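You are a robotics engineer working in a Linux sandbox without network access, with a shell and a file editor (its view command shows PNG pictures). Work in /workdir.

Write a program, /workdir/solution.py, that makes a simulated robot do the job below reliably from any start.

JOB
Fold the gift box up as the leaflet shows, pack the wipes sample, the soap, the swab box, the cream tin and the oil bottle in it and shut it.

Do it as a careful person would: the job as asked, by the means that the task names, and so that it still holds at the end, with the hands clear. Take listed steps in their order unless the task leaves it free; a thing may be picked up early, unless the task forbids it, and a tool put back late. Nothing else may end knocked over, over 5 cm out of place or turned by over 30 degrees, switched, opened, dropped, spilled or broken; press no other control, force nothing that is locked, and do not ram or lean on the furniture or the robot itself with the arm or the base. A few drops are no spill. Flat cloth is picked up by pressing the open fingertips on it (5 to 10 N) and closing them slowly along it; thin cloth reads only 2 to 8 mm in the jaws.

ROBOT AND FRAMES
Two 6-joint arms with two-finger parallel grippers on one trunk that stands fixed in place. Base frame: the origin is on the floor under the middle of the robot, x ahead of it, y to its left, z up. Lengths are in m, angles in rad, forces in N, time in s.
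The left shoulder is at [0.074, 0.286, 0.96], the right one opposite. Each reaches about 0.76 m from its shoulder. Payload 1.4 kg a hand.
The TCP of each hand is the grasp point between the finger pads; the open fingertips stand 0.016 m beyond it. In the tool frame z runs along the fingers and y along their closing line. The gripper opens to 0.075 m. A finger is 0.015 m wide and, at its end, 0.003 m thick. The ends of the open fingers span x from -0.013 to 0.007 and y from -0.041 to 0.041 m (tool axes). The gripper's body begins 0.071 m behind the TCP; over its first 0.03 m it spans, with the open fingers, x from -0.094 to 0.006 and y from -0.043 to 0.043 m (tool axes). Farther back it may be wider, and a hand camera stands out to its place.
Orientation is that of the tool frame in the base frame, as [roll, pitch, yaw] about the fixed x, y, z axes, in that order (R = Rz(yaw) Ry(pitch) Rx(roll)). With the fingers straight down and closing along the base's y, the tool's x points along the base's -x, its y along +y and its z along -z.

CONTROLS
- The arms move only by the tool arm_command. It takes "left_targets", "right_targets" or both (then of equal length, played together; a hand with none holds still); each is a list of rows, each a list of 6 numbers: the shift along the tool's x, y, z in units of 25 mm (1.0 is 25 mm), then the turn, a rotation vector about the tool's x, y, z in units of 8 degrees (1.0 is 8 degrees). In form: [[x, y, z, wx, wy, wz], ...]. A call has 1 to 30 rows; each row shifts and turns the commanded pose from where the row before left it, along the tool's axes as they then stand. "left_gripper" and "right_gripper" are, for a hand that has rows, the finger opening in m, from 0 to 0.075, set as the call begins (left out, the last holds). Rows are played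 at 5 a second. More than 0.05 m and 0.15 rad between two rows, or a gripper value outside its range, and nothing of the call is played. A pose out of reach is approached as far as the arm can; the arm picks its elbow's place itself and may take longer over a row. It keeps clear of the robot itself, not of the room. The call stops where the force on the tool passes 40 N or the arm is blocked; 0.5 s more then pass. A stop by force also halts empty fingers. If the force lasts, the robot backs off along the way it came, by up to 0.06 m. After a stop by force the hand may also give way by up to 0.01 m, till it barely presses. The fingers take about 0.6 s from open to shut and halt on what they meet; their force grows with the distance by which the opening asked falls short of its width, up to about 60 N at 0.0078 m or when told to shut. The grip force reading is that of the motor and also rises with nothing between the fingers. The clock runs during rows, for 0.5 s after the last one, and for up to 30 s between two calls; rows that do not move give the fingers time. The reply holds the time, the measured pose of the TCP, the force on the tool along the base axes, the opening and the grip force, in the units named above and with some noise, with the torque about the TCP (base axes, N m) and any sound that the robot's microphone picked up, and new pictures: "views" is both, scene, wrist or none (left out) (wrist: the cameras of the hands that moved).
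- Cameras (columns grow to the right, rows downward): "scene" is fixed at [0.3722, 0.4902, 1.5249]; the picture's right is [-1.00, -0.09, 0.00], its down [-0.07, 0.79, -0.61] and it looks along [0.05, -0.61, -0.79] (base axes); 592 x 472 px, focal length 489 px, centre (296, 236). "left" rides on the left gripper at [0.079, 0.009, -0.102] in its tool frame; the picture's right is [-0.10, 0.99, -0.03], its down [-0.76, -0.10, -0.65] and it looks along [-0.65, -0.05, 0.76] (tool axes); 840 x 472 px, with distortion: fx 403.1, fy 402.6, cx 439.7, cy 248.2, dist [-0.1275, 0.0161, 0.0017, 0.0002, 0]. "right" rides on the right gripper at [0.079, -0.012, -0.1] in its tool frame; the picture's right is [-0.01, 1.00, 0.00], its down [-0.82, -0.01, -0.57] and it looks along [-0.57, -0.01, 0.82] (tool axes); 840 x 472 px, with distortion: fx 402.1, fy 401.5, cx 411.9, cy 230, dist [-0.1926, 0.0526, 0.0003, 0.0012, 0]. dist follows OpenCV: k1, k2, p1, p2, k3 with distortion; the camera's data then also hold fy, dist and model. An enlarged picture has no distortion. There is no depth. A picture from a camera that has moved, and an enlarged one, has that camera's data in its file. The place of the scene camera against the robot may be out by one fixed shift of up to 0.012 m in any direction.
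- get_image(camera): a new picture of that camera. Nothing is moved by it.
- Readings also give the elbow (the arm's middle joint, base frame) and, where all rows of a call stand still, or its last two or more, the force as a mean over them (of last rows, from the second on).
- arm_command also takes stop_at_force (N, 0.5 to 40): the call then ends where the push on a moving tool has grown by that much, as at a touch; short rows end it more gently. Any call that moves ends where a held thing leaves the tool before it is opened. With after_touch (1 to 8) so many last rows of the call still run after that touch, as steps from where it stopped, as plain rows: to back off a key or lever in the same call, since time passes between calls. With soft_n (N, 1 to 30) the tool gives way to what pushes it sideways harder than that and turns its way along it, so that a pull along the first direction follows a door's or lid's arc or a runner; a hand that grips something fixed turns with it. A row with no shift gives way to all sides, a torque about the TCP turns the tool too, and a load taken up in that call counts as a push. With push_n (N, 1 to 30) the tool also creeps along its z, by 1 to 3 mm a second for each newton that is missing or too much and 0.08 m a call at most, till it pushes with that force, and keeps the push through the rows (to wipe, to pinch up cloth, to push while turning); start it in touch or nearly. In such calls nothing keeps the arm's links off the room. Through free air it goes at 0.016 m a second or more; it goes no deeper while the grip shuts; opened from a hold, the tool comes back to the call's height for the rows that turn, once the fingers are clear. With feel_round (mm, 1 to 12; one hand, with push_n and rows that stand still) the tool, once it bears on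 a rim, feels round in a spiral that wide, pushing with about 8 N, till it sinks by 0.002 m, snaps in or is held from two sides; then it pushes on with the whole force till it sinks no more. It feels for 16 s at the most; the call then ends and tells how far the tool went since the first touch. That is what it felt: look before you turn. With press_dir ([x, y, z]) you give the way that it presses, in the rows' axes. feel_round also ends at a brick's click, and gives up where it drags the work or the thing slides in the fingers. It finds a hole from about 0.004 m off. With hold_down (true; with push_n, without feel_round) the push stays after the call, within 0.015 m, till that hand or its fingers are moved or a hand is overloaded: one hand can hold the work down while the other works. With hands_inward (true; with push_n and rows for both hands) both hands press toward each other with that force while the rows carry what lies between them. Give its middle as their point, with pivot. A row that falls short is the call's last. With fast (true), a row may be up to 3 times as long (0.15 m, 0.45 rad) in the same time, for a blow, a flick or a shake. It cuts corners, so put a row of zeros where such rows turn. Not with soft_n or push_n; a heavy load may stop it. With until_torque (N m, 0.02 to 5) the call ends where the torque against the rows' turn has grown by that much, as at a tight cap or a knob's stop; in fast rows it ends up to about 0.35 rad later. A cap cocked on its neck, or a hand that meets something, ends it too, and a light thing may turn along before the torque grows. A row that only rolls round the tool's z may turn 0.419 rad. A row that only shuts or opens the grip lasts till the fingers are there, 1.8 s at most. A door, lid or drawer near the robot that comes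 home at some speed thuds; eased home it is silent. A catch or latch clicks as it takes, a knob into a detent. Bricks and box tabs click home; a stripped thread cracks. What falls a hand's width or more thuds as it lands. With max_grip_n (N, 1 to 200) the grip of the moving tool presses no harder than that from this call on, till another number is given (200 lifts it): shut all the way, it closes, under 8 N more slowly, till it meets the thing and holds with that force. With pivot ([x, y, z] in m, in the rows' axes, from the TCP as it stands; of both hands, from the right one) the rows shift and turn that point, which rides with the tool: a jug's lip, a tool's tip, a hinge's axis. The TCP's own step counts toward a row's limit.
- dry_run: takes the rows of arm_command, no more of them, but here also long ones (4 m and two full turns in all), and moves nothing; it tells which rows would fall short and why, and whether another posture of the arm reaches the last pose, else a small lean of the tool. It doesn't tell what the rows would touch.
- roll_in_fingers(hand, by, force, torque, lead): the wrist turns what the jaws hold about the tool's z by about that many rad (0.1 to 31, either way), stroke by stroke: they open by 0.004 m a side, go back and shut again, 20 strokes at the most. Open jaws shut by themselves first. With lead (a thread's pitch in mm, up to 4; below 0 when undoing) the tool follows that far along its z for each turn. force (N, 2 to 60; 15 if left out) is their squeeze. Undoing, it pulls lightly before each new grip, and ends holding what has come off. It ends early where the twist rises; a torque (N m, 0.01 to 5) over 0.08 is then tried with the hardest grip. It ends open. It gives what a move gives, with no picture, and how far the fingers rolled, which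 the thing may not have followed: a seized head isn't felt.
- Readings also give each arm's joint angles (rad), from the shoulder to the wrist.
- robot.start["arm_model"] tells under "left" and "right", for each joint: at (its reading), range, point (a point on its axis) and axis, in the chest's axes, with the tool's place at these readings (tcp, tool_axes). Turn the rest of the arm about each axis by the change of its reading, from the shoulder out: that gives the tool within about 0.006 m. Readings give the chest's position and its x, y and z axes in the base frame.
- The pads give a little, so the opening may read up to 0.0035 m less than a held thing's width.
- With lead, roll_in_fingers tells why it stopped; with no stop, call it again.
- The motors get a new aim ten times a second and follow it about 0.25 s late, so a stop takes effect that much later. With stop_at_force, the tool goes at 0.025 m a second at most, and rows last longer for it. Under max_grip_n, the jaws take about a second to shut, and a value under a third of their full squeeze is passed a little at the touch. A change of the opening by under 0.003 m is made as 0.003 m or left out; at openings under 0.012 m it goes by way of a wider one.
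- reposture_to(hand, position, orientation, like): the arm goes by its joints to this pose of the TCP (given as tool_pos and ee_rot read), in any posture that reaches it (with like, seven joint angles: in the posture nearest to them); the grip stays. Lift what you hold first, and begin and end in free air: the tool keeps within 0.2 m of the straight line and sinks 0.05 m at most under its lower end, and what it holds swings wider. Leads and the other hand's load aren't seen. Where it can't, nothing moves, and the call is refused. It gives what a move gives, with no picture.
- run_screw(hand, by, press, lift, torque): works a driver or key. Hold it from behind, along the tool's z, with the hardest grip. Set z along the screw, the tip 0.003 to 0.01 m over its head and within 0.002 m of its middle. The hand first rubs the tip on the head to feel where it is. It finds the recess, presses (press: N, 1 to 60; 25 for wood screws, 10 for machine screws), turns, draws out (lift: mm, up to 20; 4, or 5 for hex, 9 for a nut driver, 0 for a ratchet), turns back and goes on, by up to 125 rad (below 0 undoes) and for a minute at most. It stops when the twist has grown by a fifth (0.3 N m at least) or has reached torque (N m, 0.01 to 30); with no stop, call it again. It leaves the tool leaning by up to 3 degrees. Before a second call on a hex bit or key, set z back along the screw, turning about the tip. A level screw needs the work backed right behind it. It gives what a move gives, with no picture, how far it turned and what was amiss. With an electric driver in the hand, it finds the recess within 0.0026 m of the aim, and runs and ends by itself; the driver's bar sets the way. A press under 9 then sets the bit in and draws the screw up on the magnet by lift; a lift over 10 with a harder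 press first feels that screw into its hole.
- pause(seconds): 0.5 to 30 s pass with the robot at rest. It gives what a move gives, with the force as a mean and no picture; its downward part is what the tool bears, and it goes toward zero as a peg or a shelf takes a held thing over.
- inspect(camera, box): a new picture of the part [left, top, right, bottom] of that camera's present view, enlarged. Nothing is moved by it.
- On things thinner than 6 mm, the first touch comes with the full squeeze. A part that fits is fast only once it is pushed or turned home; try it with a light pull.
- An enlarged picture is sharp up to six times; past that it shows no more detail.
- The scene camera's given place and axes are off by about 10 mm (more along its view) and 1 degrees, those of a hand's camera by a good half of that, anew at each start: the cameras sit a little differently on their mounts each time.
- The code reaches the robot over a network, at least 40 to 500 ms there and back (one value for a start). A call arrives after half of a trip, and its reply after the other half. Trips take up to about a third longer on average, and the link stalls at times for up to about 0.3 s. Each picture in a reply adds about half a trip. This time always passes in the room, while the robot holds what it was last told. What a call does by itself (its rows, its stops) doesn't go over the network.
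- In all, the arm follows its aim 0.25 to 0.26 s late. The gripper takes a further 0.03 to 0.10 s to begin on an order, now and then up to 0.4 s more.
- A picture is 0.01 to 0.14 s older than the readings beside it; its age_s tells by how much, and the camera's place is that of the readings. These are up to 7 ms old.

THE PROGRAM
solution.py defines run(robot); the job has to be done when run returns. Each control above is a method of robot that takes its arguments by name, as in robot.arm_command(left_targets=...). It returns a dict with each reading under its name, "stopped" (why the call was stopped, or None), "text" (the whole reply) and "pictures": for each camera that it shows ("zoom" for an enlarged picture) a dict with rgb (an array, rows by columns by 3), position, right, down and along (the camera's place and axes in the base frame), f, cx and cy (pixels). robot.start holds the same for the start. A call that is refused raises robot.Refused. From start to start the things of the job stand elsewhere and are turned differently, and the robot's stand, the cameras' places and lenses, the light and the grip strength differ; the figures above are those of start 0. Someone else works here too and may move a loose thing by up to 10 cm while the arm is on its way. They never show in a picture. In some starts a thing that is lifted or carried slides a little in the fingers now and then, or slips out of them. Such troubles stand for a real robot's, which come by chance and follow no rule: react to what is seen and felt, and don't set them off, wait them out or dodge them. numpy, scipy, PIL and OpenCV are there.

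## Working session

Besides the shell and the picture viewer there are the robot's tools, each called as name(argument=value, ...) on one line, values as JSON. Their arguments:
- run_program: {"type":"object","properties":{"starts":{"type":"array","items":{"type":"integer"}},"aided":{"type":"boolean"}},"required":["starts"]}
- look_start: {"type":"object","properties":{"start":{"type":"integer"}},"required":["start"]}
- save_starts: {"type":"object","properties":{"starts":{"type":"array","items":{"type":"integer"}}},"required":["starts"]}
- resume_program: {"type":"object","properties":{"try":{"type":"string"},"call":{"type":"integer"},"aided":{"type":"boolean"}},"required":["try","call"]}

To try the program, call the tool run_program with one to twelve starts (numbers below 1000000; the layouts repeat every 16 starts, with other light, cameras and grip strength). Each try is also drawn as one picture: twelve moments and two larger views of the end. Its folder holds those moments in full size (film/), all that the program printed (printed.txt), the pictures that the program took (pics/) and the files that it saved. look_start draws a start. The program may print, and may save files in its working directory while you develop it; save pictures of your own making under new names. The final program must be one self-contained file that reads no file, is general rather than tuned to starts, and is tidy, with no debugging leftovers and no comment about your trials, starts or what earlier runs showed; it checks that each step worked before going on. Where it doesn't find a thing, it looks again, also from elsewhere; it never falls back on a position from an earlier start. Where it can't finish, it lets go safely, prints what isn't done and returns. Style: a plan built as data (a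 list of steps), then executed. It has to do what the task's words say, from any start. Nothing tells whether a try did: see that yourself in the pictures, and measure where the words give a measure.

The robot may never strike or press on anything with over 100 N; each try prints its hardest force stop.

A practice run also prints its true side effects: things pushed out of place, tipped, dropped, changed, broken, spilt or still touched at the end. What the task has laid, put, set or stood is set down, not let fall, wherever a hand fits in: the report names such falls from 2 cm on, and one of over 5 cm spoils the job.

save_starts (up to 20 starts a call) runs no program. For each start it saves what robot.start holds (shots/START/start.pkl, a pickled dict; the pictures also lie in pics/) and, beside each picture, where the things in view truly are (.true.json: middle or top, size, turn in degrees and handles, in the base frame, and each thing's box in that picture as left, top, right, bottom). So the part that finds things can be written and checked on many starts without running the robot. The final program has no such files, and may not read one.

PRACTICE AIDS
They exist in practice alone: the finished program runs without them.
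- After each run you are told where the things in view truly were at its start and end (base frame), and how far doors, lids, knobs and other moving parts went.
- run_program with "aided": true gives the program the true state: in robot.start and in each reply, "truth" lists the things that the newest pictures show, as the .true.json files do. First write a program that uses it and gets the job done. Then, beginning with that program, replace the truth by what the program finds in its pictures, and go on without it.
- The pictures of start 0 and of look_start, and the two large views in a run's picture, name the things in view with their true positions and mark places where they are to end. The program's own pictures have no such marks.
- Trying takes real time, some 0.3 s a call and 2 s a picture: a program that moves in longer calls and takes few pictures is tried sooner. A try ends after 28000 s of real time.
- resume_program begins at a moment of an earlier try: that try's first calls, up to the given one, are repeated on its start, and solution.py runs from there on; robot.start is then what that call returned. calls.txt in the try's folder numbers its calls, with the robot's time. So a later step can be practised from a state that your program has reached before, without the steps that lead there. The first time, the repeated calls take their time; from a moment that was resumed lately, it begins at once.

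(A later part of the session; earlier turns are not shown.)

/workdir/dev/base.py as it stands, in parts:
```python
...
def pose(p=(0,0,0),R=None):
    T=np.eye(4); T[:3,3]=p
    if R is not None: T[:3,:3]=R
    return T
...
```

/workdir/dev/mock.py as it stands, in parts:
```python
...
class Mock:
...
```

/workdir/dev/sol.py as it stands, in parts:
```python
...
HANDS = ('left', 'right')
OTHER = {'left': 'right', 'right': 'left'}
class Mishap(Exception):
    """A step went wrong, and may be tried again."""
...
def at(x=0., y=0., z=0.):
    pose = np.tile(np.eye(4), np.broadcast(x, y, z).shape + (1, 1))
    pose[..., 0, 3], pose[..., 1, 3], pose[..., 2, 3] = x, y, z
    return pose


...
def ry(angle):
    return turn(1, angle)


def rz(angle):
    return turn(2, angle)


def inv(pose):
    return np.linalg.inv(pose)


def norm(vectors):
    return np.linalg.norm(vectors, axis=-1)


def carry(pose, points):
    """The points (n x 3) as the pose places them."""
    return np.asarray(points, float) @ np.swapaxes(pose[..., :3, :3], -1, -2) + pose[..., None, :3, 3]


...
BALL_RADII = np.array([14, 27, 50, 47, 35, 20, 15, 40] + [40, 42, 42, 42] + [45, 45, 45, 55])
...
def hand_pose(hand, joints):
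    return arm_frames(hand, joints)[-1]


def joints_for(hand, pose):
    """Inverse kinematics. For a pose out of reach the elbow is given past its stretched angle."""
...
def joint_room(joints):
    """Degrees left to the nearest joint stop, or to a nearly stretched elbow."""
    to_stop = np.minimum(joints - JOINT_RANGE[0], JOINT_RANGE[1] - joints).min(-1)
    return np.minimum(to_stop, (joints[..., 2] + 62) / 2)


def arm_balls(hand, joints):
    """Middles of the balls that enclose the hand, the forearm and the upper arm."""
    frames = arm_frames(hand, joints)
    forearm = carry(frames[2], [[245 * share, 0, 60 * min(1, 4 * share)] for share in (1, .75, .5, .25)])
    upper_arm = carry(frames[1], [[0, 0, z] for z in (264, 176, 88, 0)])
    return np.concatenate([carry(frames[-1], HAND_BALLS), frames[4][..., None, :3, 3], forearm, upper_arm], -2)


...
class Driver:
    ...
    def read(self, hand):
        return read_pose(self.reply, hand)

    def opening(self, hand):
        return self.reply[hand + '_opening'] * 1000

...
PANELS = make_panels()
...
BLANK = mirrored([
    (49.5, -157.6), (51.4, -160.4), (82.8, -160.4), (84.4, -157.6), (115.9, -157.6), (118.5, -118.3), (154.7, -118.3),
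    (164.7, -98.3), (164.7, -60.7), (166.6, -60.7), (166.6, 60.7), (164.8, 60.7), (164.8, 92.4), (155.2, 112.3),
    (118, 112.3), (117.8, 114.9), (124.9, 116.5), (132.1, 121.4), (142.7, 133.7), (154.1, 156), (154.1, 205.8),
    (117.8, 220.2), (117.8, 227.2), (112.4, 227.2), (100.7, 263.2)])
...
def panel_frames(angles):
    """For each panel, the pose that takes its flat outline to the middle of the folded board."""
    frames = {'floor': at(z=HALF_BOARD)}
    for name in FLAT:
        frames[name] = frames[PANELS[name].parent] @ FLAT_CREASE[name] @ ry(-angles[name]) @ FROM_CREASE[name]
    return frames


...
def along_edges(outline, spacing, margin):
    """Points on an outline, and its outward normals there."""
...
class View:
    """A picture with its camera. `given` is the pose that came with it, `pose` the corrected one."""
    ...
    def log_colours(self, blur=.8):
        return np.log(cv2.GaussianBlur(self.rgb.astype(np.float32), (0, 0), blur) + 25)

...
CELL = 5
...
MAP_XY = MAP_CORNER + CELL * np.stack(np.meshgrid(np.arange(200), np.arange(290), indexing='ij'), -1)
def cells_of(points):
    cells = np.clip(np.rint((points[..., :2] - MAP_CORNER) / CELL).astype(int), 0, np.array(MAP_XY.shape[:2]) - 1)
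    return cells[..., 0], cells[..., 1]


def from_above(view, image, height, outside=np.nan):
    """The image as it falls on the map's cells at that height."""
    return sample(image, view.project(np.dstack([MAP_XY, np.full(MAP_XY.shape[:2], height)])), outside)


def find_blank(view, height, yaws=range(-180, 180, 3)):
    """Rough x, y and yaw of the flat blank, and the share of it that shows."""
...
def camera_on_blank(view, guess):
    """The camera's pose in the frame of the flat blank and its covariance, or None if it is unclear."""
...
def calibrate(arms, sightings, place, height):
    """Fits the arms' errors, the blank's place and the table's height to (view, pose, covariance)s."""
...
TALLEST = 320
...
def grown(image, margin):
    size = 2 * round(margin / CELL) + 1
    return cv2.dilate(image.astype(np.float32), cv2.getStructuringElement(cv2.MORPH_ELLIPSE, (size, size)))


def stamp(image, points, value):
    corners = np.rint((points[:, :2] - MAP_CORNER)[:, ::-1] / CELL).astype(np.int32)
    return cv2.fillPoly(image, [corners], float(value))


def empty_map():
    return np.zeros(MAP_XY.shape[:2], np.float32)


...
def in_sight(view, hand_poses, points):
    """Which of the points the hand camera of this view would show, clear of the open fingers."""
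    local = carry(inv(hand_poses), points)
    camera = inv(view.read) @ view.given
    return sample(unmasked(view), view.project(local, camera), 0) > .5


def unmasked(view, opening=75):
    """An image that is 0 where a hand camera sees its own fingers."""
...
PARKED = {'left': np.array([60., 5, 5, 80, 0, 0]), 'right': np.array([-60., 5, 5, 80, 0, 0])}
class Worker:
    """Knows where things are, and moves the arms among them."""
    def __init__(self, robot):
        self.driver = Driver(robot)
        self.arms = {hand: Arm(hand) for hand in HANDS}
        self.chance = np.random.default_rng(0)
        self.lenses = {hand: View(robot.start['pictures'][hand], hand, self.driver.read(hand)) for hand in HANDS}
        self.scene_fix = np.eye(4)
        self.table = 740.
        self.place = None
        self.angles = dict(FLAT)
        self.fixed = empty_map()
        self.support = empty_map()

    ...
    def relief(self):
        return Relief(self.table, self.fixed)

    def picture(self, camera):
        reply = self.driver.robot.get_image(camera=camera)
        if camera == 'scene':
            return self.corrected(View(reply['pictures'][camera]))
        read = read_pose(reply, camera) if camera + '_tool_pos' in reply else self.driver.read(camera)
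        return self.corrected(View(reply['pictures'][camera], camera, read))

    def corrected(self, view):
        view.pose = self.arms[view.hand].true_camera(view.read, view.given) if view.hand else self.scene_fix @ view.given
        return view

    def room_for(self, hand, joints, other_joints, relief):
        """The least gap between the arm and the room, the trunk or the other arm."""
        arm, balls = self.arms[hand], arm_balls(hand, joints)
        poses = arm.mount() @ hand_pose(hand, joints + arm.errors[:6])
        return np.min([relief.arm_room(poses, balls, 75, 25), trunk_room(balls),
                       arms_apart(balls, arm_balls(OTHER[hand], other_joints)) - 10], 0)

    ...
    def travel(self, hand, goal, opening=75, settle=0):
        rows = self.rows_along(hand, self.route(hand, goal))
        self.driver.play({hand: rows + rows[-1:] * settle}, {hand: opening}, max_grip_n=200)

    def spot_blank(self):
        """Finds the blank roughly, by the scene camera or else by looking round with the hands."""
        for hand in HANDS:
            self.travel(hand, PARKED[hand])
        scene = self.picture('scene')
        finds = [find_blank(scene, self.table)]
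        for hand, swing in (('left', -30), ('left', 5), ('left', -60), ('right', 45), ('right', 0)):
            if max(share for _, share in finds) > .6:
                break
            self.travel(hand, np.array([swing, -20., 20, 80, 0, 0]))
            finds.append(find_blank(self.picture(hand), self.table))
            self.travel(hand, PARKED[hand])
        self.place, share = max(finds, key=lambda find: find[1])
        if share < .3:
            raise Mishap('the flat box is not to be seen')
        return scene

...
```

View /tmp/a.png

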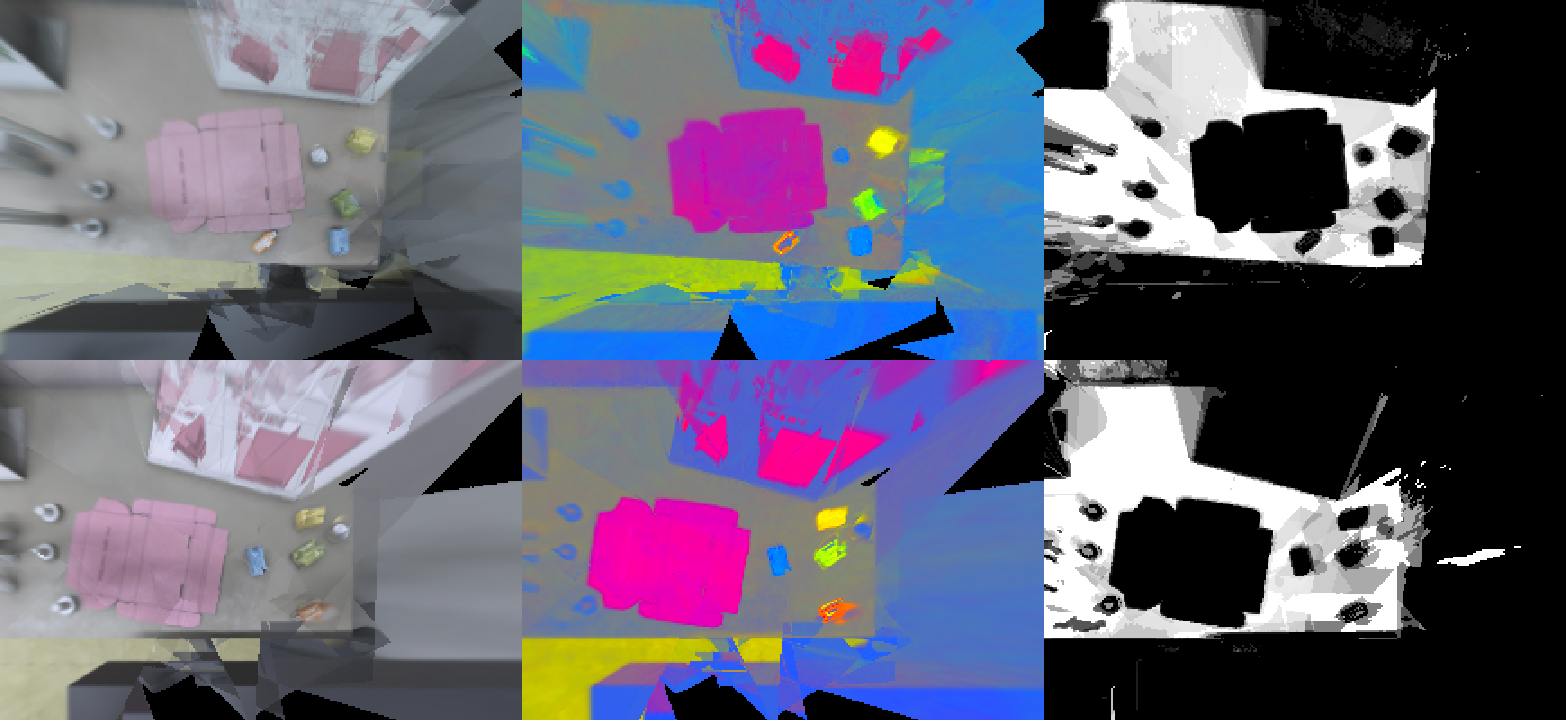

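```bash
cd /workdir
python - <<'E'
f='src/e_room.py'; s=open(f).read()
s+='''

def behind_trunk(camera, points):
    """Which of the points the robot's trunk hides from a camera at this place."""
    hidden = np.zeros(points.shape[:-1], bool)
    for height in (825, 890):
        cross = points + (camera - points) * ((height - points[..., 2:]) / (camera[2] - points[..., 2:]))
        hidden |= (cross[..., 0] < 180) & (np.abs(cross[..., 1]) < 390) & (camera[2] > height)
    return hidden


def shrunk(mask, margin):
    return grown(~mask, margin) == 0


def bare_table(view, table, known):
    """Per cell: 1 where the view shows the colour of the known table cells, 0 where not, NaN where it is blind."""
    colours = view.log_colours(1.5)
    if view.hand:
        colours[unmasked(view) == 0] = np.nan
    colours = from_above(view, colours, table)
    colours[behind_trunk(view.pose[:3, 3], np.dstack([MAP_XY, empty_map() + table]))] = np.nan
    seen = ~np.isnan(colours[..., 0])
    if (seen & known).sum() < 150:
        return empty_map() + np.nan
    colours -= np.median(colours[seen & known], 0)
    light = colours.mean(2)
    alike = (norm(colours - light[..., None]) < .05) & (light > -.45) & (light < .22)
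    return np.where(seen, alike, np.nan).astype(np.float32)


def map_room(views, table, blank):
    """Where the table is, and how tall things stand on it, as far as the views prove."""
    rim = (grown(blank, 45) - grown(blank, 15)) > 0
    votes = np.array([bare_table(view, table, rim) for view in views])
    looks = (~np.isnan(votes)).sum(0)
    bare = grown(shrunk(np.nansum(votes, 0) > .4 * looks, 5), 5) > 0
    covered = grown(blank, 10) > 0
    _, labels = cv2.connectedComponents(np.uint8(grown(shrunk(bare & (looks > 1) | covered, 15), 15)))
    near = (labels == np.median(labels[blank > 0])) & bare
    top = stamp(empty_map(), cv2.convexHull(np.float32(MAP_XY[near]))[:, 0], 1) > 0
    things = grown(shrunk(shrunk(top, 10) & ~bare & ~covered & (looks > 0), 5), 5) > 0
    heights = np.where(things, TALLEST, 0).astype(np.float32)
    for height in (200, 140, 100, 60, 35):
        seen_through = empty_map()
        for view, vote in zip(views, votes):
            eye = view.pose[:3, 3] - [0, 0, table]
            if eye[2] > height + 30:
                ground = eye[:2] + (MAP_XY - eye[:2]) * eye[2] / (eye[2] - height)
                seen_through += (bare & (vote == 1))[cells_of(ground)]
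        heights[things & (seen_through > 0)] = height
    count, labels, stats, _ = cv2.connectedComponentsWithStats(np.uint8(things))
    for label in range(1, count):
        if stats[label, cv2.CC_STAT_AREA] * CELL ** 2 > 12000 and MAP_XY[labels == label, 0].mean() > 480:
            large = np.maximum.accumulate(labels == label, 0)
            heights[large] = TALLEST
    heights[(looks == 0) & (MAP_XY[..., 0] > 260) & ~covered] = 170
    return top, heights
'''
open(f,'w').write(s)
f='src/c_box.py'; s=open(f).read()
s+='''

def within(outline, points, margin=0):
    """Which of the points lie inside a convex outline."""
    edges = np.roll(outline, -1, 0) - outline
    normals = np.c_[edges[:, 1], -edges[:, 0]] / norm(edges)[:, None]
    return (points[..., :2] @ normals.T <= (outline * normals).sum(1) + margin).all(-1)


def spread_over(outline, spacing):
    grid = np.array(list(product(range(-170, 170, spacing), range(-160, 270, spacing), [0])))
    return np.r_[along_edges(outline, spacing, .1)[0], grid[within(outline, grid, -4)]]


PANEL_POINTS = {name: spread_over(panel.outline, 14) for name, panel in PANELS.items()}


def box_points(angles, names=PANELS):
    frames = panel_frames(angles)
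    return np.concatenate([carry(frames[name], PANEL_POINTS[name]) for name in names])
'''
open(f,'w').write(s)
f='src/g_job.py'; s=open(f).read()
s=s[:s.index('    def spot_blank')]+'''    def take_watch(self, hand, points, by_camera=True):
        """Moves a hand to where its camera sees the points, if asked, and where it hides few from the scene camera."""
        outward = 1 if hand == 'left' else -1
        joints = self.chance.uniform([-80, -35, -35, 35, -45, -110], [80, 45, 45, 84, 45, 110], (2500, 6))
        joints = np.r_[joints, [PARKED[hand], self.driver.joints(hand)]]
        poses = hand_pose(hand, joints)
        aside = outward * (poses[:, 1, 3] - points[:, 1].mean())
        keep = (poses[:, 2, 3] > self.table + 150) & (aside > (-60 if by_camera else 150))
        keep[keep] = self.room_for(hand, joints[keep], self.driver.joints(OTHER[hand]), self.relief()) > 30
        keep[-2] = True
        joints, poses, aside = joints[keep], poses[keep], aside[keep]
        cost = shadowed(self.scene_place, points, arm_balls(hand, joints)).mean(1)
        cost += np.abs(joints - self.driver.joints(hand)).max(1) / 500 - np.minimum(aside, 250) / 2000
        if by_camera:
            cost += norm(poses[:, :3, 3] - points.mean(0)) / 700 - 1.5 * in_sight(self.lenses[hand], poses, points).mean(1)
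        if cost.argmin() < len(cost) - 1 or not keep[-1] or self.driver.opening(hand) < 72:
            self.travel(hand, joints[cost.argmin()], settle=2)

    def spot_blank(self):
        """Finds the blank roughly, by the scene camera or else by looking round with the hands."""
        self.fixed = np.where(MAP_XY[..., 0] < 480, 150, TALLEST).astype(np.float32)
        area = np.array(list(product(range(200, 600, 90), range(-100, 500, 90), [self.table])))
        for hand in HANDS:
            self.take_watch(hand, area, by_camera=False)
        finds = [find_blank(self.picture('scene'), self.table)]
        for hand, y in (('left', 300), ('left', 100), ('right', 0)):
            if max(share for _, share in finds) > .6:
                break
            self.take_watch(hand, area[np.abs(area[:, 1] - y) < 200])
            finds.append(find_blank(self.picture(hand), self.table))
        self.place, share = max(finds, key=lambda find: find[1])
        if share < .3:
            raise Mishap('the flat box is not to be seen')

    def blank_cells(self):
        return stamp(empty_map(), carry(self.box, np.pad(BLANK, ((0, 0), (0, 1)))), 1)

    def sight_blank(self, hand, count, heights, share):
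        """Takes pictures of the blank from postures that differ as much as they can."""
        self.travel(OTHER[hand], PARKED[OTHER[hand]])
        low, high = [-350, -300, heights[0], -180, 0, -180], [350, 400, heights[1], 180, 50, 180]
        x, y, z, way, lean, roll = self.chance.uniform(low, high, (40000, 6)).T
        poses = self.box @ at(x, y, z) @ rz(way) @ ry(lean) @ rz(roll)
        poses = poses[joint_room(self.arms[hand].joints(poses)) > 4]
        poses = poses[self.room_for(hand, self.arms[hand].joints(poses), PARKED[OTHER[hand]], self.relief()) > 30]
        shown = in_sight(self.lenses[hand], poses, carry(self.box, along_edges(BLANK, 30, 4)[0])).mean(1)
        merit = np.minimum(shown, share) - norm(poses[:, :2, 3] - self.place[:2]) / 3000
        joints = self.arms[hand].joints(poses[np.argsort(-merit)[:max(20, len(poses) // 8)]])
        taken = [joints_for(hand, view.read) for view, _, _ in self.sightings if view.hand == hand]
        chosen = []
        for _ in range(min(count, len(joints))):
            apart = norm((joints[:, None] - np.array(taken + chosen or [joints.mean(0)])) * [1, 1, 1, 1.5, 2, .7]).min(1)
            chosen.append(joints[apart.argmax() if taken or chosen else apart.argmin()])
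        while chosen:
            self.travel(hand, chosen.pop(np.abs(np.array(chosen) - self.driver.joints(hand)).max(1).argmin()), settle=2)
            self.note_blank(self.picture(hand))

    def note_blank(self, view):
        self.views.append(view)
        found = camera_on_blank(view, inv(self.box) @ view.pose)
        if found:
            self.sightings.append((view, *found))
            self.place, self.table = calibrate(self.arms, self.sightings, self.place, self.table)

    def map_room(self):
        self.support, self.fixed = map_room([self.corrected(view) for view in self.views], self.table, self.blank_cells())

    def survey(self):
        self.spot_blank()
        self.fixed[self.blank_cells() > 0] = 0
        self.sightings, self.views = [], []
        for hand in HANDS:
            self.sight_blank(hand, 5, (120, 300), .65)
            outward = 1 if hand == 'left' else -1
            for y in (250, 380):
                area = np.array(list(product(range(-150, 250, 70), outward * np.arange(y - 120, y + 121, 60), [0])))
                self.take_watch(hand, area + carry(self.box, [[0, 50, 0]]))
                self.views.append(self.picture(hand))
        self.map_room()
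        for hand in reversed(HANDS):
            self.sight_blank(hand, 5, (45, 130), .45)
        self.map_room()
'''
s=s.replace("        self.scene_fix = np.eye(4)\n","        self.scene_fix = np.eye(4)\n        self.scene_place = View(robot.start['pictures']['scene']).given[:3, 3]\n")
open(f,'w').write(s)
f='src/e_room.py'; s=open(f).read()
s=s.replace('''def shrunk(''','''def shadowed(camera, points, balls):
    """Which of the points an arm hides from a camera at this place."""
    rays = (points - camera) / norm(points - camera)[:, None]
    along = (balls - camera) @ rays.T
    aside = np.sqrt(np.maximum(norm(balls - camera)[..., None] ** 2 - along ** 2, 0))
    return ((aside < BALL_RADII[:, None] + 15) & (along > 0) & (along < norm(points - camera))).any(-2)


def shrunk(''')
open(f,'w').write(s)
E
dev/build; cat > /tmp/t.py <<'E'
import sys; sys.path.insert(0,'/workdir/dev')
from harness import *
import mock
os.chdir('/tmp/mock')
m=mock.Mock(5); m.get_image=lambda camera:dict(pictures=m.start['pictures'])
t=time.time(); w=Worker(m); w.survey(); print(m.n,m.t,time.time()-t)
E
python /tmp/t.py
```

```text
/workdir/dev/sol.py:476: RuntimeWarning: Mean of empty slice.
  patch = cv2.GaussianBlur(np.median([patch / patch.mean() for patch in patches], 0), (0, 0), .7)
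numpy/_core/_methods.py:144: RuntimeWarning: invalid value encountered in scalar divide
  ret = ret.dtype.type(ret / rcount)
Traceback (most recent call last):
  File "/tmp/t.py", line 6, in <module>
    t=time.time(); w=Worker(m); w.survey(); print(m.n,m.t,time.time()-t)
                                ~~~~~~~~^^
  File "/workdir/dev/sol.py", line 796, in survey
    self.sight_blank(hand, 5, (120, 300), .65)
    ~~~~~~~~~~~~~~~~^^^^^^^^^^^^^^^^^^^^^^^^^^
  File "/workdir/dev/sol.py", line 779, in sight_blank
    self.note_blank(self.picture(hand))
    ~~~~~~~~~~~~~~~^^^^^^^^^^^^^^^^^^^^
  File "/workdir/dev/sol.py", line 786, in note_blank
    self.place, self.table = calibrate(self.arms, self.sightings, self.place, self.table)
                             ~~~~~~~~~^^^^^^^^^^^^^^^^^^^^^^^^^^^^^^^^^^^^^^^^^^^^^^^^^^^
  File "/workdir/dev/sol.py", line 497, in calibrate
    tips[hand] = views[0], find_fingertips(views)
                           ~~~~~~~~~~~~~~~^^^^^^^
  File "/workdir/dev/sol.py", line 476, in find_fingertips
    patch = cv2.GaussianBlur(np.median([patch / patch.mean() for patch in patches], 0), (0, 0), .7)
cv2.error: OpenCV(4.12.0) /io/opencv/modules/imgproc/src/smooth.dispatch.cpp:618: error: (-215:Assertion failed) !_src.empty() in function 'GaussianBlur'
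```

```bash
cd /workdir && ls -la . src dev && wc -l src/* dev/*.py
```

```text
.:
total 48
drwxr-xr-x  9 agent agent 4096 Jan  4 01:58 .
drwxr-xr-x 22 root  root  4096 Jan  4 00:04 ..
drwxr-xr-x  3 agent agent 4096 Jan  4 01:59 dev
drwxr-xr-x  3 agent agent 4096 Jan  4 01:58 old
drwxr-xr-x  2 agent agent 4096 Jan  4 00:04 pics
drwxr-xr-x 34 agent agent 4096 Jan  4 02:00 runs
drwxr-xr-x 26 agent agent 4096 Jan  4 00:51 shots
-rw-r--r--  1 agent agent  332 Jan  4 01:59 solution.py
drwxr-xr-x  2 agent agent 4096 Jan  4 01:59 src
drwxr-xr-x  3 agent agent 4096 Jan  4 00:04 start0

dev:
total 120
drwxr-xr-x 3 agent agent  4096 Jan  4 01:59 .
drwxr-xr-x 9 agent agent  4096 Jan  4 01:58 ..
drwxr-xr-x 2 agent agent  4096 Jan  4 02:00 __pycache__
-rw-r--r-- 1 agent agent  1142 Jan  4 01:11 a14.py
-rw-r--r-- 1 agent agent  1583 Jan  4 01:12 a14b.py
-rw-r--r-- 1 agent agent  1100 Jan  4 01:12 a14c.py
-rw-r--r-- 1 agent agent  1260 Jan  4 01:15 a14d.py
-rw-r--r-- 1 agent agent  5866 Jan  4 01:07 base.py
-rw-r--r-- 1 agent agent  2125 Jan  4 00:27 box.py
-rwxr-xr-x 1 agent agent   151 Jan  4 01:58 build
-rw-r--r-- 1 agent agent  2540 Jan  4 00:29 fit.py
-rw-r--r-- 1 agent agent  2027 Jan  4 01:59 harness.py
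-rw-r--r-- 1 agent agent  1965 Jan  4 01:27 mock.py
-rwxr-xr-x 1 agent agent   161 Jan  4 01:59 o
-rw-r--r-- 1 agent agent  9776 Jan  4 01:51 ops.py
-rw-r--r-- 1 agent agent 36766 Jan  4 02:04 sol.py
-rw-r--r-- 1 agent agent  1230 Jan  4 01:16 top.py
-rw-r--r-- 1 agent agent  4325 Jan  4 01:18 work.py

src:
total 56
drwxr-xr-x 2 agent agent 4096 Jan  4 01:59 .
drwxr-xr-x 9 agent agent 4096 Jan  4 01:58 ..
-rw-r--r-- 1 agent agent 2150 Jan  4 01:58 a_geom.py
-rw-r--r-- 1 agent agent 7536 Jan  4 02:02 b_arm.py
-rw-r--r-- 1 agent agent 4707 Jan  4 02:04 c_box.py
-rw-r--r-- 1 agent agent 7866 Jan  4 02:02 d_view.py
-rw-r--r-- 1 agent agent 5863 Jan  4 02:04 e_room.py
-rw-r--r-- 1 agent agent 8634 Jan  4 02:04 g_job.py
    93 src/a_geom.py
   159 src/b_arm.py
   102 src/c_box.py
   156 src/d_view.py
   129 src/e_room.py
   156 src/g_job.py
    19 dev/a14.py
    21 dev/a14b.py
    19 dev/a14c.py
    23 dev/a14d.py
   110 dev/base.py
    29 dev/box.py
    37 dev/fit.py
    37 dev/harness.py
    35 dev/mock.py
   130 dev/ops.py
   805 dev/sol.py
    19 dev/top.py
    69 dev/work.py
  2148 total
```

```bash
cd /workdir && cat src/a_geom.py src/b_arm.py src/c_box.py
```

```text
"""Folds the gift box, packs the five gifts into it and shuts it.

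Lengths are in mm, angles in degrees, forces in N and moments in N mm. Poses are 4 x 4 matrices;
most functions also take stacks of them.
"""
import heapq
from dataclasses import dataclass, field
from itertools import product

import cv2
import numpy as np
from scipy.optimize import least_squares
from scipy.spatial.transform import Rotation

HANDS = ('left', 'right')
OTHER = {'left': 'right', 'right': 'left'}


class Mishap(Exception):
    """A step went wrong, and may be tried again."""


# ---------------------------------------------------------------- poses

def at(x=0., y=0., z=0.):
    pose = np.tile(np.eye(4), np.broadcast(x, y, z).shape + (1, 1))
    pose[..., 0, 3], pose[..., 1, 3], pose[..., 2, 3] = x, y, z
    return pose


def cos(angle):
    return np.cos(np.radians(angle))


def sin(angle):
    return np.sin(np.radians(angle))


def atan2(y, x):
    return np.degrees(np.arctan2(y, x))


def wrap(angle):
    return (angle + 180) % 360 - 180


def turn(axis, angle):
    i, j = (axis + 1) % 3, (axis + 2) % 3
    pose = np.tile(np.eye(4), np.shape(angle) + (1, 1))
    pose[..., i, i] = pose[..., j, j] = cos(angle)
    pose[..., j, i] = sin(angle)
    pose[..., i, j] = -pose[..., j, i]
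    return pose


def rx(angle):
    return turn(0, angle)


def ry(angle):
    return turn(1, angle)


def rz(angle):
    return turn(2, angle)


def inv(pose):
    return np.linalg.inv(pose)


def norm(vectors):
    return np.linalg.norm(vectors, axis=-1)


def carry(pose, points):
    """The points (n x 3) as the pose places them."""
    return np.asarray(points, float) @ np.swapaxes(pose[..., :3, :3], -1, -2) + pose[..., None, :3, 3]


def from_vector(vector):
    """The pose given by a shift and a rotation vector."""
    pose = at(*vector[:3])
    pose[:3, :3] = cv2.Rodrigues(np.radians(vector[3:]))[0]
    return pose


def to_vector(pose):
    return np.concatenate([pose[..., :3, 3], Rotation.from_matrix(pose[..., :3, :3]).as_rotvec(degrees=True)], -1)


def blend(start, end, share):
    return start @ from_vector(to_vector(inv(start) @ end) * share)
# ---------------------------------------------------------------- arms
# The hand's frame has its origin between the fingertips, z up the fingers, x along their closing
# line and y toward the camera.

TOOL_TO_HAND = at(z=16) @ rx(180) @ rz(-90)
WRIST_TO_HAND = at(166.3, 0, -44) @ ry(90) @ TOOL_TO_HAND
LINKS = [(at(), 2), (at(20), 1), (at(z=264), 1), (at(245, 0, 60), 1), (at(74), 2), (at(), 0)]
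SHOULDER = {'left': at(60, 300, 960), 'right': at(60, -300, 960)}
JOINT_RANGE = np.array([[-148, -88, -88, -88, -88, -118], [148, 118, 85, 88, 88, 118]])
JOINT_STIFFNESS = np.radians([70e3, 70e3, 65e3, 12e3, 10.5e3, 10e3])
HAND_BALLS = np.array([[0, 0, 6], [0, -20, 41], [0, -44, 81], [0, -44, 116], [0, -44, 156], [0, 85, 124], [0, 40, 124]])
BALL_RADII = np.array([14, 27, 50, 47, 35, 20, 15, 40] + [40, 42, 42, 42] + [45, 45, 45, 55])
OF_HAND, OF_FOREARM, OF_UPPER_ARM = slice(0, 8), slice(8, 12), slice(12, 16)
TRUNK = np.array([160, 440, 852])


def arm_frames(hand, joints):
    """The frame after each joint, then that of the hand."""
    frames = [SHOULDER[hand]]
    for i, (link, axis) in enumerate(LINKS):
        frames.append(frames[-1] @ link @ turn(axis, joints[..., i]))
    return frames[1:] + [frames[-1] @ WRIST_TO_HAND]


def hand_pose(hand, joints):
    return arm_frames(hand, joints)[-1]


def joints_for(hand, pose):
    """Inverse kinematics. For a pose out of reach the elbow is given past its stretched angle."""
    wrist = inv(SHOULDER[hand]) @ pose @ inv(WRIST_TO_HAND)
    swing = atan2(wrist[..., 1, 3], wrist[..., 0, 3])
    wrist = rz(-swing) @ wrist
    pitch = wrap(atan2(-wrist[..., 2, 0], wrist[..., 0, 0]) - 90) + 90
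    yaw = np.degrees(np.arcsin(np.clip(wrist[..., 1, 0], -1, 1)))
    roll = atan2(-wrist[..., 1, 2], wrist[..., 1, 1])
    out, up = wrist[..., 0, 3] - 20 - 74 * cos(pitch), wrist[..., 2, 3] + 74 * sin(pitch)
    forearm = np.hypot(245, 60)
    stretch = (out ** 2 + up ** 2 - 264 ** 2 - forearm ** 2) / (2 * 264 * forearm)
    bend = np.degrees(np.arccos(np.clip(stretch, -1, 1))) - 100 * np.maximum(stretch - 1, 0)
    shoulder = atan2(out, up) - atan2(forearm * sin(bend), 264 + forearm * cos(bend))
    elbow = bend - atan2(245, 60)
    return np.stack([swing, shoulder, elbow, pitch - shoulder - elbow, yaw, roll], -1)


def joint_room(joints):
    """Degrees left to the nearest joint stop, or to a nearly stretched elbow."""
    to_stop = np.minimum(joints - JOINT_RANGE[0], JOINT_RANGE[1] - joints).min(-1)
    return np.minimum(to_stop, (joints[..., 2] + 62) / 2)


def arm_balls(hand, joints):
    """Middles of the balls that enclose the hand, the forearm and the upper arm."""
    frames = arm_frames(hand, joints)
    forearm = carry(frames[2], [[245 * share, 0, 60 * min(1, 4 * share)] for share in (1, .75, .5, .25)])
    upper_arm = carry(frames[1], [[0, 0, z] for z in (264, 176, 88, 0)])
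    return np.concatenate([carry(frames[-1], HAND_BALLS), frames[4][..., None, :3, 3], forearm, upper_arm], -2)


def arms_apart(balls, others, own=slice(None), theirs=slice(None)):
    gaps = norm(balls[..., own, None, :] - others[..., None, theirs, :]) - BALL_RADII[own, None] - BALL_RADII[theirs]
    return gaps.min((-1, -2))


def trunk_room(balls):
    """The least gap between the hand and the trunk, the mast behind the shoulders or its own arm."""
    hand = balls[..., OF_HAND, :]
    beyond = np.stack([hand[..., 0], np.abs(hand[..., 1]), hand[..., 2]], -1) - TRUNK
    to_trunk = norm(np.maximum(beyond, 0)) + np.minimum(beyond.max(-1), 0)
    gaps = np.minimum(to_trunk, hand[..., 0] - 10) - BALL_RADII[OF_HAND]
    return np.minimum(gaps.min(-1), arms_apart(balls, balls, OF_HAND, OF_UPPER_ARM))


class Arm:
    """Tells how an arm truly stands for a reading, and what to command for a true pose."""

    ERROR_SPREAD = np.array([1, 1, 1, 3, 3, 1] + [6, 6, 6, .4, .4, .4] + [5, 5, 5, .7, .7, .7])

    def __init__(self, hand):
        self.hand = hand
        self.errors = np.zeros(18)

    def mount(self):
        return SHOULDER[self.hand] @ from_vector(self.errors[6:12]) @ inv(SHOULDER[self.hand])

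    def true_pose(self, read):
        return self.mount() @ hand_pose(self.hand, joints_for(self.hand, read) + self.errors[:6])

    def true_camera(self, read, camera):
        return self.true_pose(read) @ inv(read) @ camera @ from_vector(self.errors[12:])

    def joints(self, pose):
        return joints_for(self.hand, inv(self.mount()) @ pose) - self.errors[:6]

    def command(self, pose, force=(0, 0, 0), moment=(0, 0, 0)):
        """The pose to command so that the soft arm comes to this pose, exerting this load."""
        joints = self.joints(pose)
        frames = arm_frames(self.hand, joints)
        torques = [frame[:3, axis] @ (moment + np.cross(frames[-1][:3, 3] - frame[:3, 3], force))
                   for frame, (_, axis) in zip(frames, LINKS)]
        return hand_pose(self.hand, np.clip(joints + torques / JOINT_STIFFNESS, *(JOINT_RANGE * .995)))


def read_pose(reply, hand):
    tool = at(*np.multiply(reply[hand + '_tool_pos'], 1000))
    tool[:3, :3] = Rotation.from_euler('xyz', reply[hand + '_ee_rot']).as_matrix()
    return tool @ TOOL_TO_HAND


class Driver:
    """Sends paths to the robot and keeps track of what it was last told."""

    def __init__(self, robot):
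        self.robot = robot
        self.reply = robot.start
        self.commanded = {hand: self.read(hand) for hand in HANDS}

    def read(self, hand):
        return read_pose(self.reply, hand)

    def opening(self, hand):
        return self.reply[hand + '_opening'] * 1000

    def joints(self, hand):
        return joints_for(hand, self.commanded[hand])

    def rows_through(self, hand, poses, stride=40, swing=8):
        """The path through the poses, cut into rows of at most that shift and turn."""
        rows, last = [], self.commanded[hand]
        for pose in poses:
            step = to_vector(inv(last) @ pose)
            count = int(max(norm(step[:3]) / stride, norm(step[3:]) / swing)) + 1
            rows += [blend(last, pose, (i + 1) / count) for i in range(count)]
            last = pose
        return rows

    def play(self, paths, openings=None, **options):
        """Plays the rows of one hand or both; a shorter path waits at its end."""
        count = max(len(path) for path in paths.values())
        for first in range(0, count, 30):
            order = {hand + '_gripper': width / 1000 for hand, width in (openings or {}).items() if first == 0}
            reached = dict(self.commanded)
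            for hand, path in paths.items():
                rows = [reached[hand]] + (path + path[-1:] * (count - len(path)))[first:first + 30]
                tools = np.array(rows) @ inv(TOOL_TO_HAND)
                order[hand + '_targets'] = (to_vector(inv(tools[:-1]) @ tools[1:]) / [25, 25, 25, 8, 8, 8]).tolist()
                reached[hand] = rows[-1]
            try:
                self.reply = self.robot.arm_command(**order, **options)
            except self.robot.Refused as refusal:
                raise Mishap(f'a move was refused ({refusal})') from None
            self.commanded = reached
            short = [f'{key}: {value}' for key, value in self.reply.items() if 'out of reach' in key]
            if self.reply['stopped'] or short:
                self.commanded.update({hand: self.read(hand) for hand in paths})
                raise Mishap(f"a move ended early ({self.reply['stopped'] or short[0]})")

    def wait(self, seconds):
        self.reply = self.robot.pause(seconds=seconds)
# ---------------------------------------------------------------- the box
# The box's frame lies on the table under the middle of its floor, with x to the box's right and y
# toward the lid. A panel's outline is given as it lies in the flat blank.

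HALF_BOARD = 1.5


@dataclass
class Panel:
    parent: str
    hinge: tuple
    heading: float
    outline: np.ndarray


def mirrored(half):
    return np.array(half + [(-x, y) for x, y in reversed(half)], float)


def make_panels():
    panels = {
        'floor': Panel(None, (0, 0), 0, mirrored([(121.5, -64), (121.5, 64)])),
        'front wall': Panel('floor', (0, -64), -90, mirrored([(123, -109.1), (123, -64)])),
        'wall top': Panel('front wall', (0, -109.1), -90, mirrored([(118.5, -115.9), (118.8, -109.1)])),
        'inner wall': Panel('wall top', (0, -115.9), -90, mirrored([(115.9, -157.6), (118.5, -115.9)])),
        'back wall': Panel('floor', (0, 64), 90, mirrored([(121.6, 64), (121.6, 109.2)])),
        'lid': Panel('back wall', (0, 109.2), 90, mirrored([(117.8, 109.2), (117.8, 227.2)])),
        'flap': Panel('lid', (0, 227.2), 90, mirrored([(112.4, 227.2), (100.7, 263.2)])),
    }
    for side, sign in (('left', -1), ('right', 1)):
        for name, parent, (x, y), heading, outline in (
                ('side', 'floor', (121.5, 0), 90 - 90 * sign,
                 [(121.5, -60.7), (166.6, -60.7), (166.6, 60.7), (121.5, 60.7)]),
                ('front ear', side + ' side', (144.8, -60.7), -90,
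                 [(124.9, -60.7), (124.9, -118.3), (154.7, -118.3), (164.7, -98.3), (164.7, -60.7)]),
                ('back ear', side + ' side', (144.8, 60.7), 90,
                 [(124.9, 60.7), (164.8, 60.7), (164.8, 92.4), (155.2, 112.3), (124.9, 112.3)]),
                ('wing', 'lid', (117, 181), 90 - 90 * sign,
                 [(117.8, 114.9), (124.9, 116.5), (132.1, 121.4), (142.7, 133.7), (154.1, 156), (154.1, 205.8),
                  (117.8, 220.2)])):
            panels[f'{side} {name}'] = Panel(parent, (sign * x, y), heading, (np.array(outline) * [sign, 1])[::sign])
    return panels


PANELS = make_panels()
FLAT = {name: 0. for name in PANELS if name != 'floor'}
BLANK = mirrored([
    (49.5, -157.6), (51.4, -160.4), (82.8, -160.4), (84.4, -157.6), (115.9, -157.6), (118.5, -118.3), (154.7, -118.3),
    (164.7, -98.3), (164.7, -60.7), (166.6, -60.7), (166.6, 60.7), (164.8, 60.7), (164.8, 92.4), (155.2, 112.3),
    (118, 112.3), (117.8, 114.9), (124.9, 116.5), (132.1, 121.4), (142.7, 133.7), (154.1, 156), (154.1, 205.8),
    (117.8, 220.2), (117.8, 227.2), (112.4, 227.2), (100.7, 263.2)])
FLAT_CREASE = {name: at(*panel.hinge) @ rz(panel.heading) for name, panel in PANELS.items()}
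FROM_CREASE = {name: inv(pose) for name, pose in FLAT_CREASE.items()}


def panel_frames(angles):
    """For each panel, the pose that takes its flat outline to the middle of the folded board."""
    frames = {'floor': at(z=HALF_BOARD)}
    for name in FLAT:
        frames[name] = frames[PANELS[name].parent] @ FLAT_CREASE[name] @ ry(-angles[name]) @ FROM_CREASE[name]
    return frames


def crease(name, angles=FLAT):
    """The frame on the middle of a panel's crease: x out along its parent, z to the inside.

    The panel folds by ry(-angle), and a hand leans outward by ry(lean).
    """
    return panel_frames(angles)[PANELS[name].parent] @ FLAT_CREASE[name]


def along_edges(outline, spacing, margin):
    """Points on an outline, and its outward normals there."""
    points, normals = [], []
    for start, end in zip(outline, np.roll(outline, -1, 0)):
        length = norm(end - start)
        if length > 2.5 * margin:
            dx, dy = (end - start) / length
            for run in np.linspace(margin, length - margin, int(length / spacing) + 2):
                points.append([start[0] + dx * run, start[1] + dy * run, 0])
                normals.append([dy, -dx, 0])
    return np.array(points), np.array(normals)


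def within(outline, points, margin=0):
    """Which of the points lie inside a convex outline."""
    edges = np.roll(outline, -1, 0) - outline
    normals = np.c_[edges[:, 1], -edges[:, 0]] / norm(edges)[:, None]
    return (points[..., :2] @ normals.T <= (outline * normals).sum(1) + margin).all(-1)


def spread_over(outline, spacing):
    grid = np.array(list(product(range(-170, 170, spacing), range(-160, 270, spacing), [0])))
    return np.r_[along_edges(outline, spacing, .1)[0], grid[within(outline, grid, -4)]]


PANEL_POINTS = {name: spread_over(panel.outline, 14) for name, panel in PANELS.items()}


def box_points(angles, names=PANELS):
    frames = panel_frames(angles)
    return np.concatenate([carry(frames[name], PANEL_POINTS[name]) for name in names])
```

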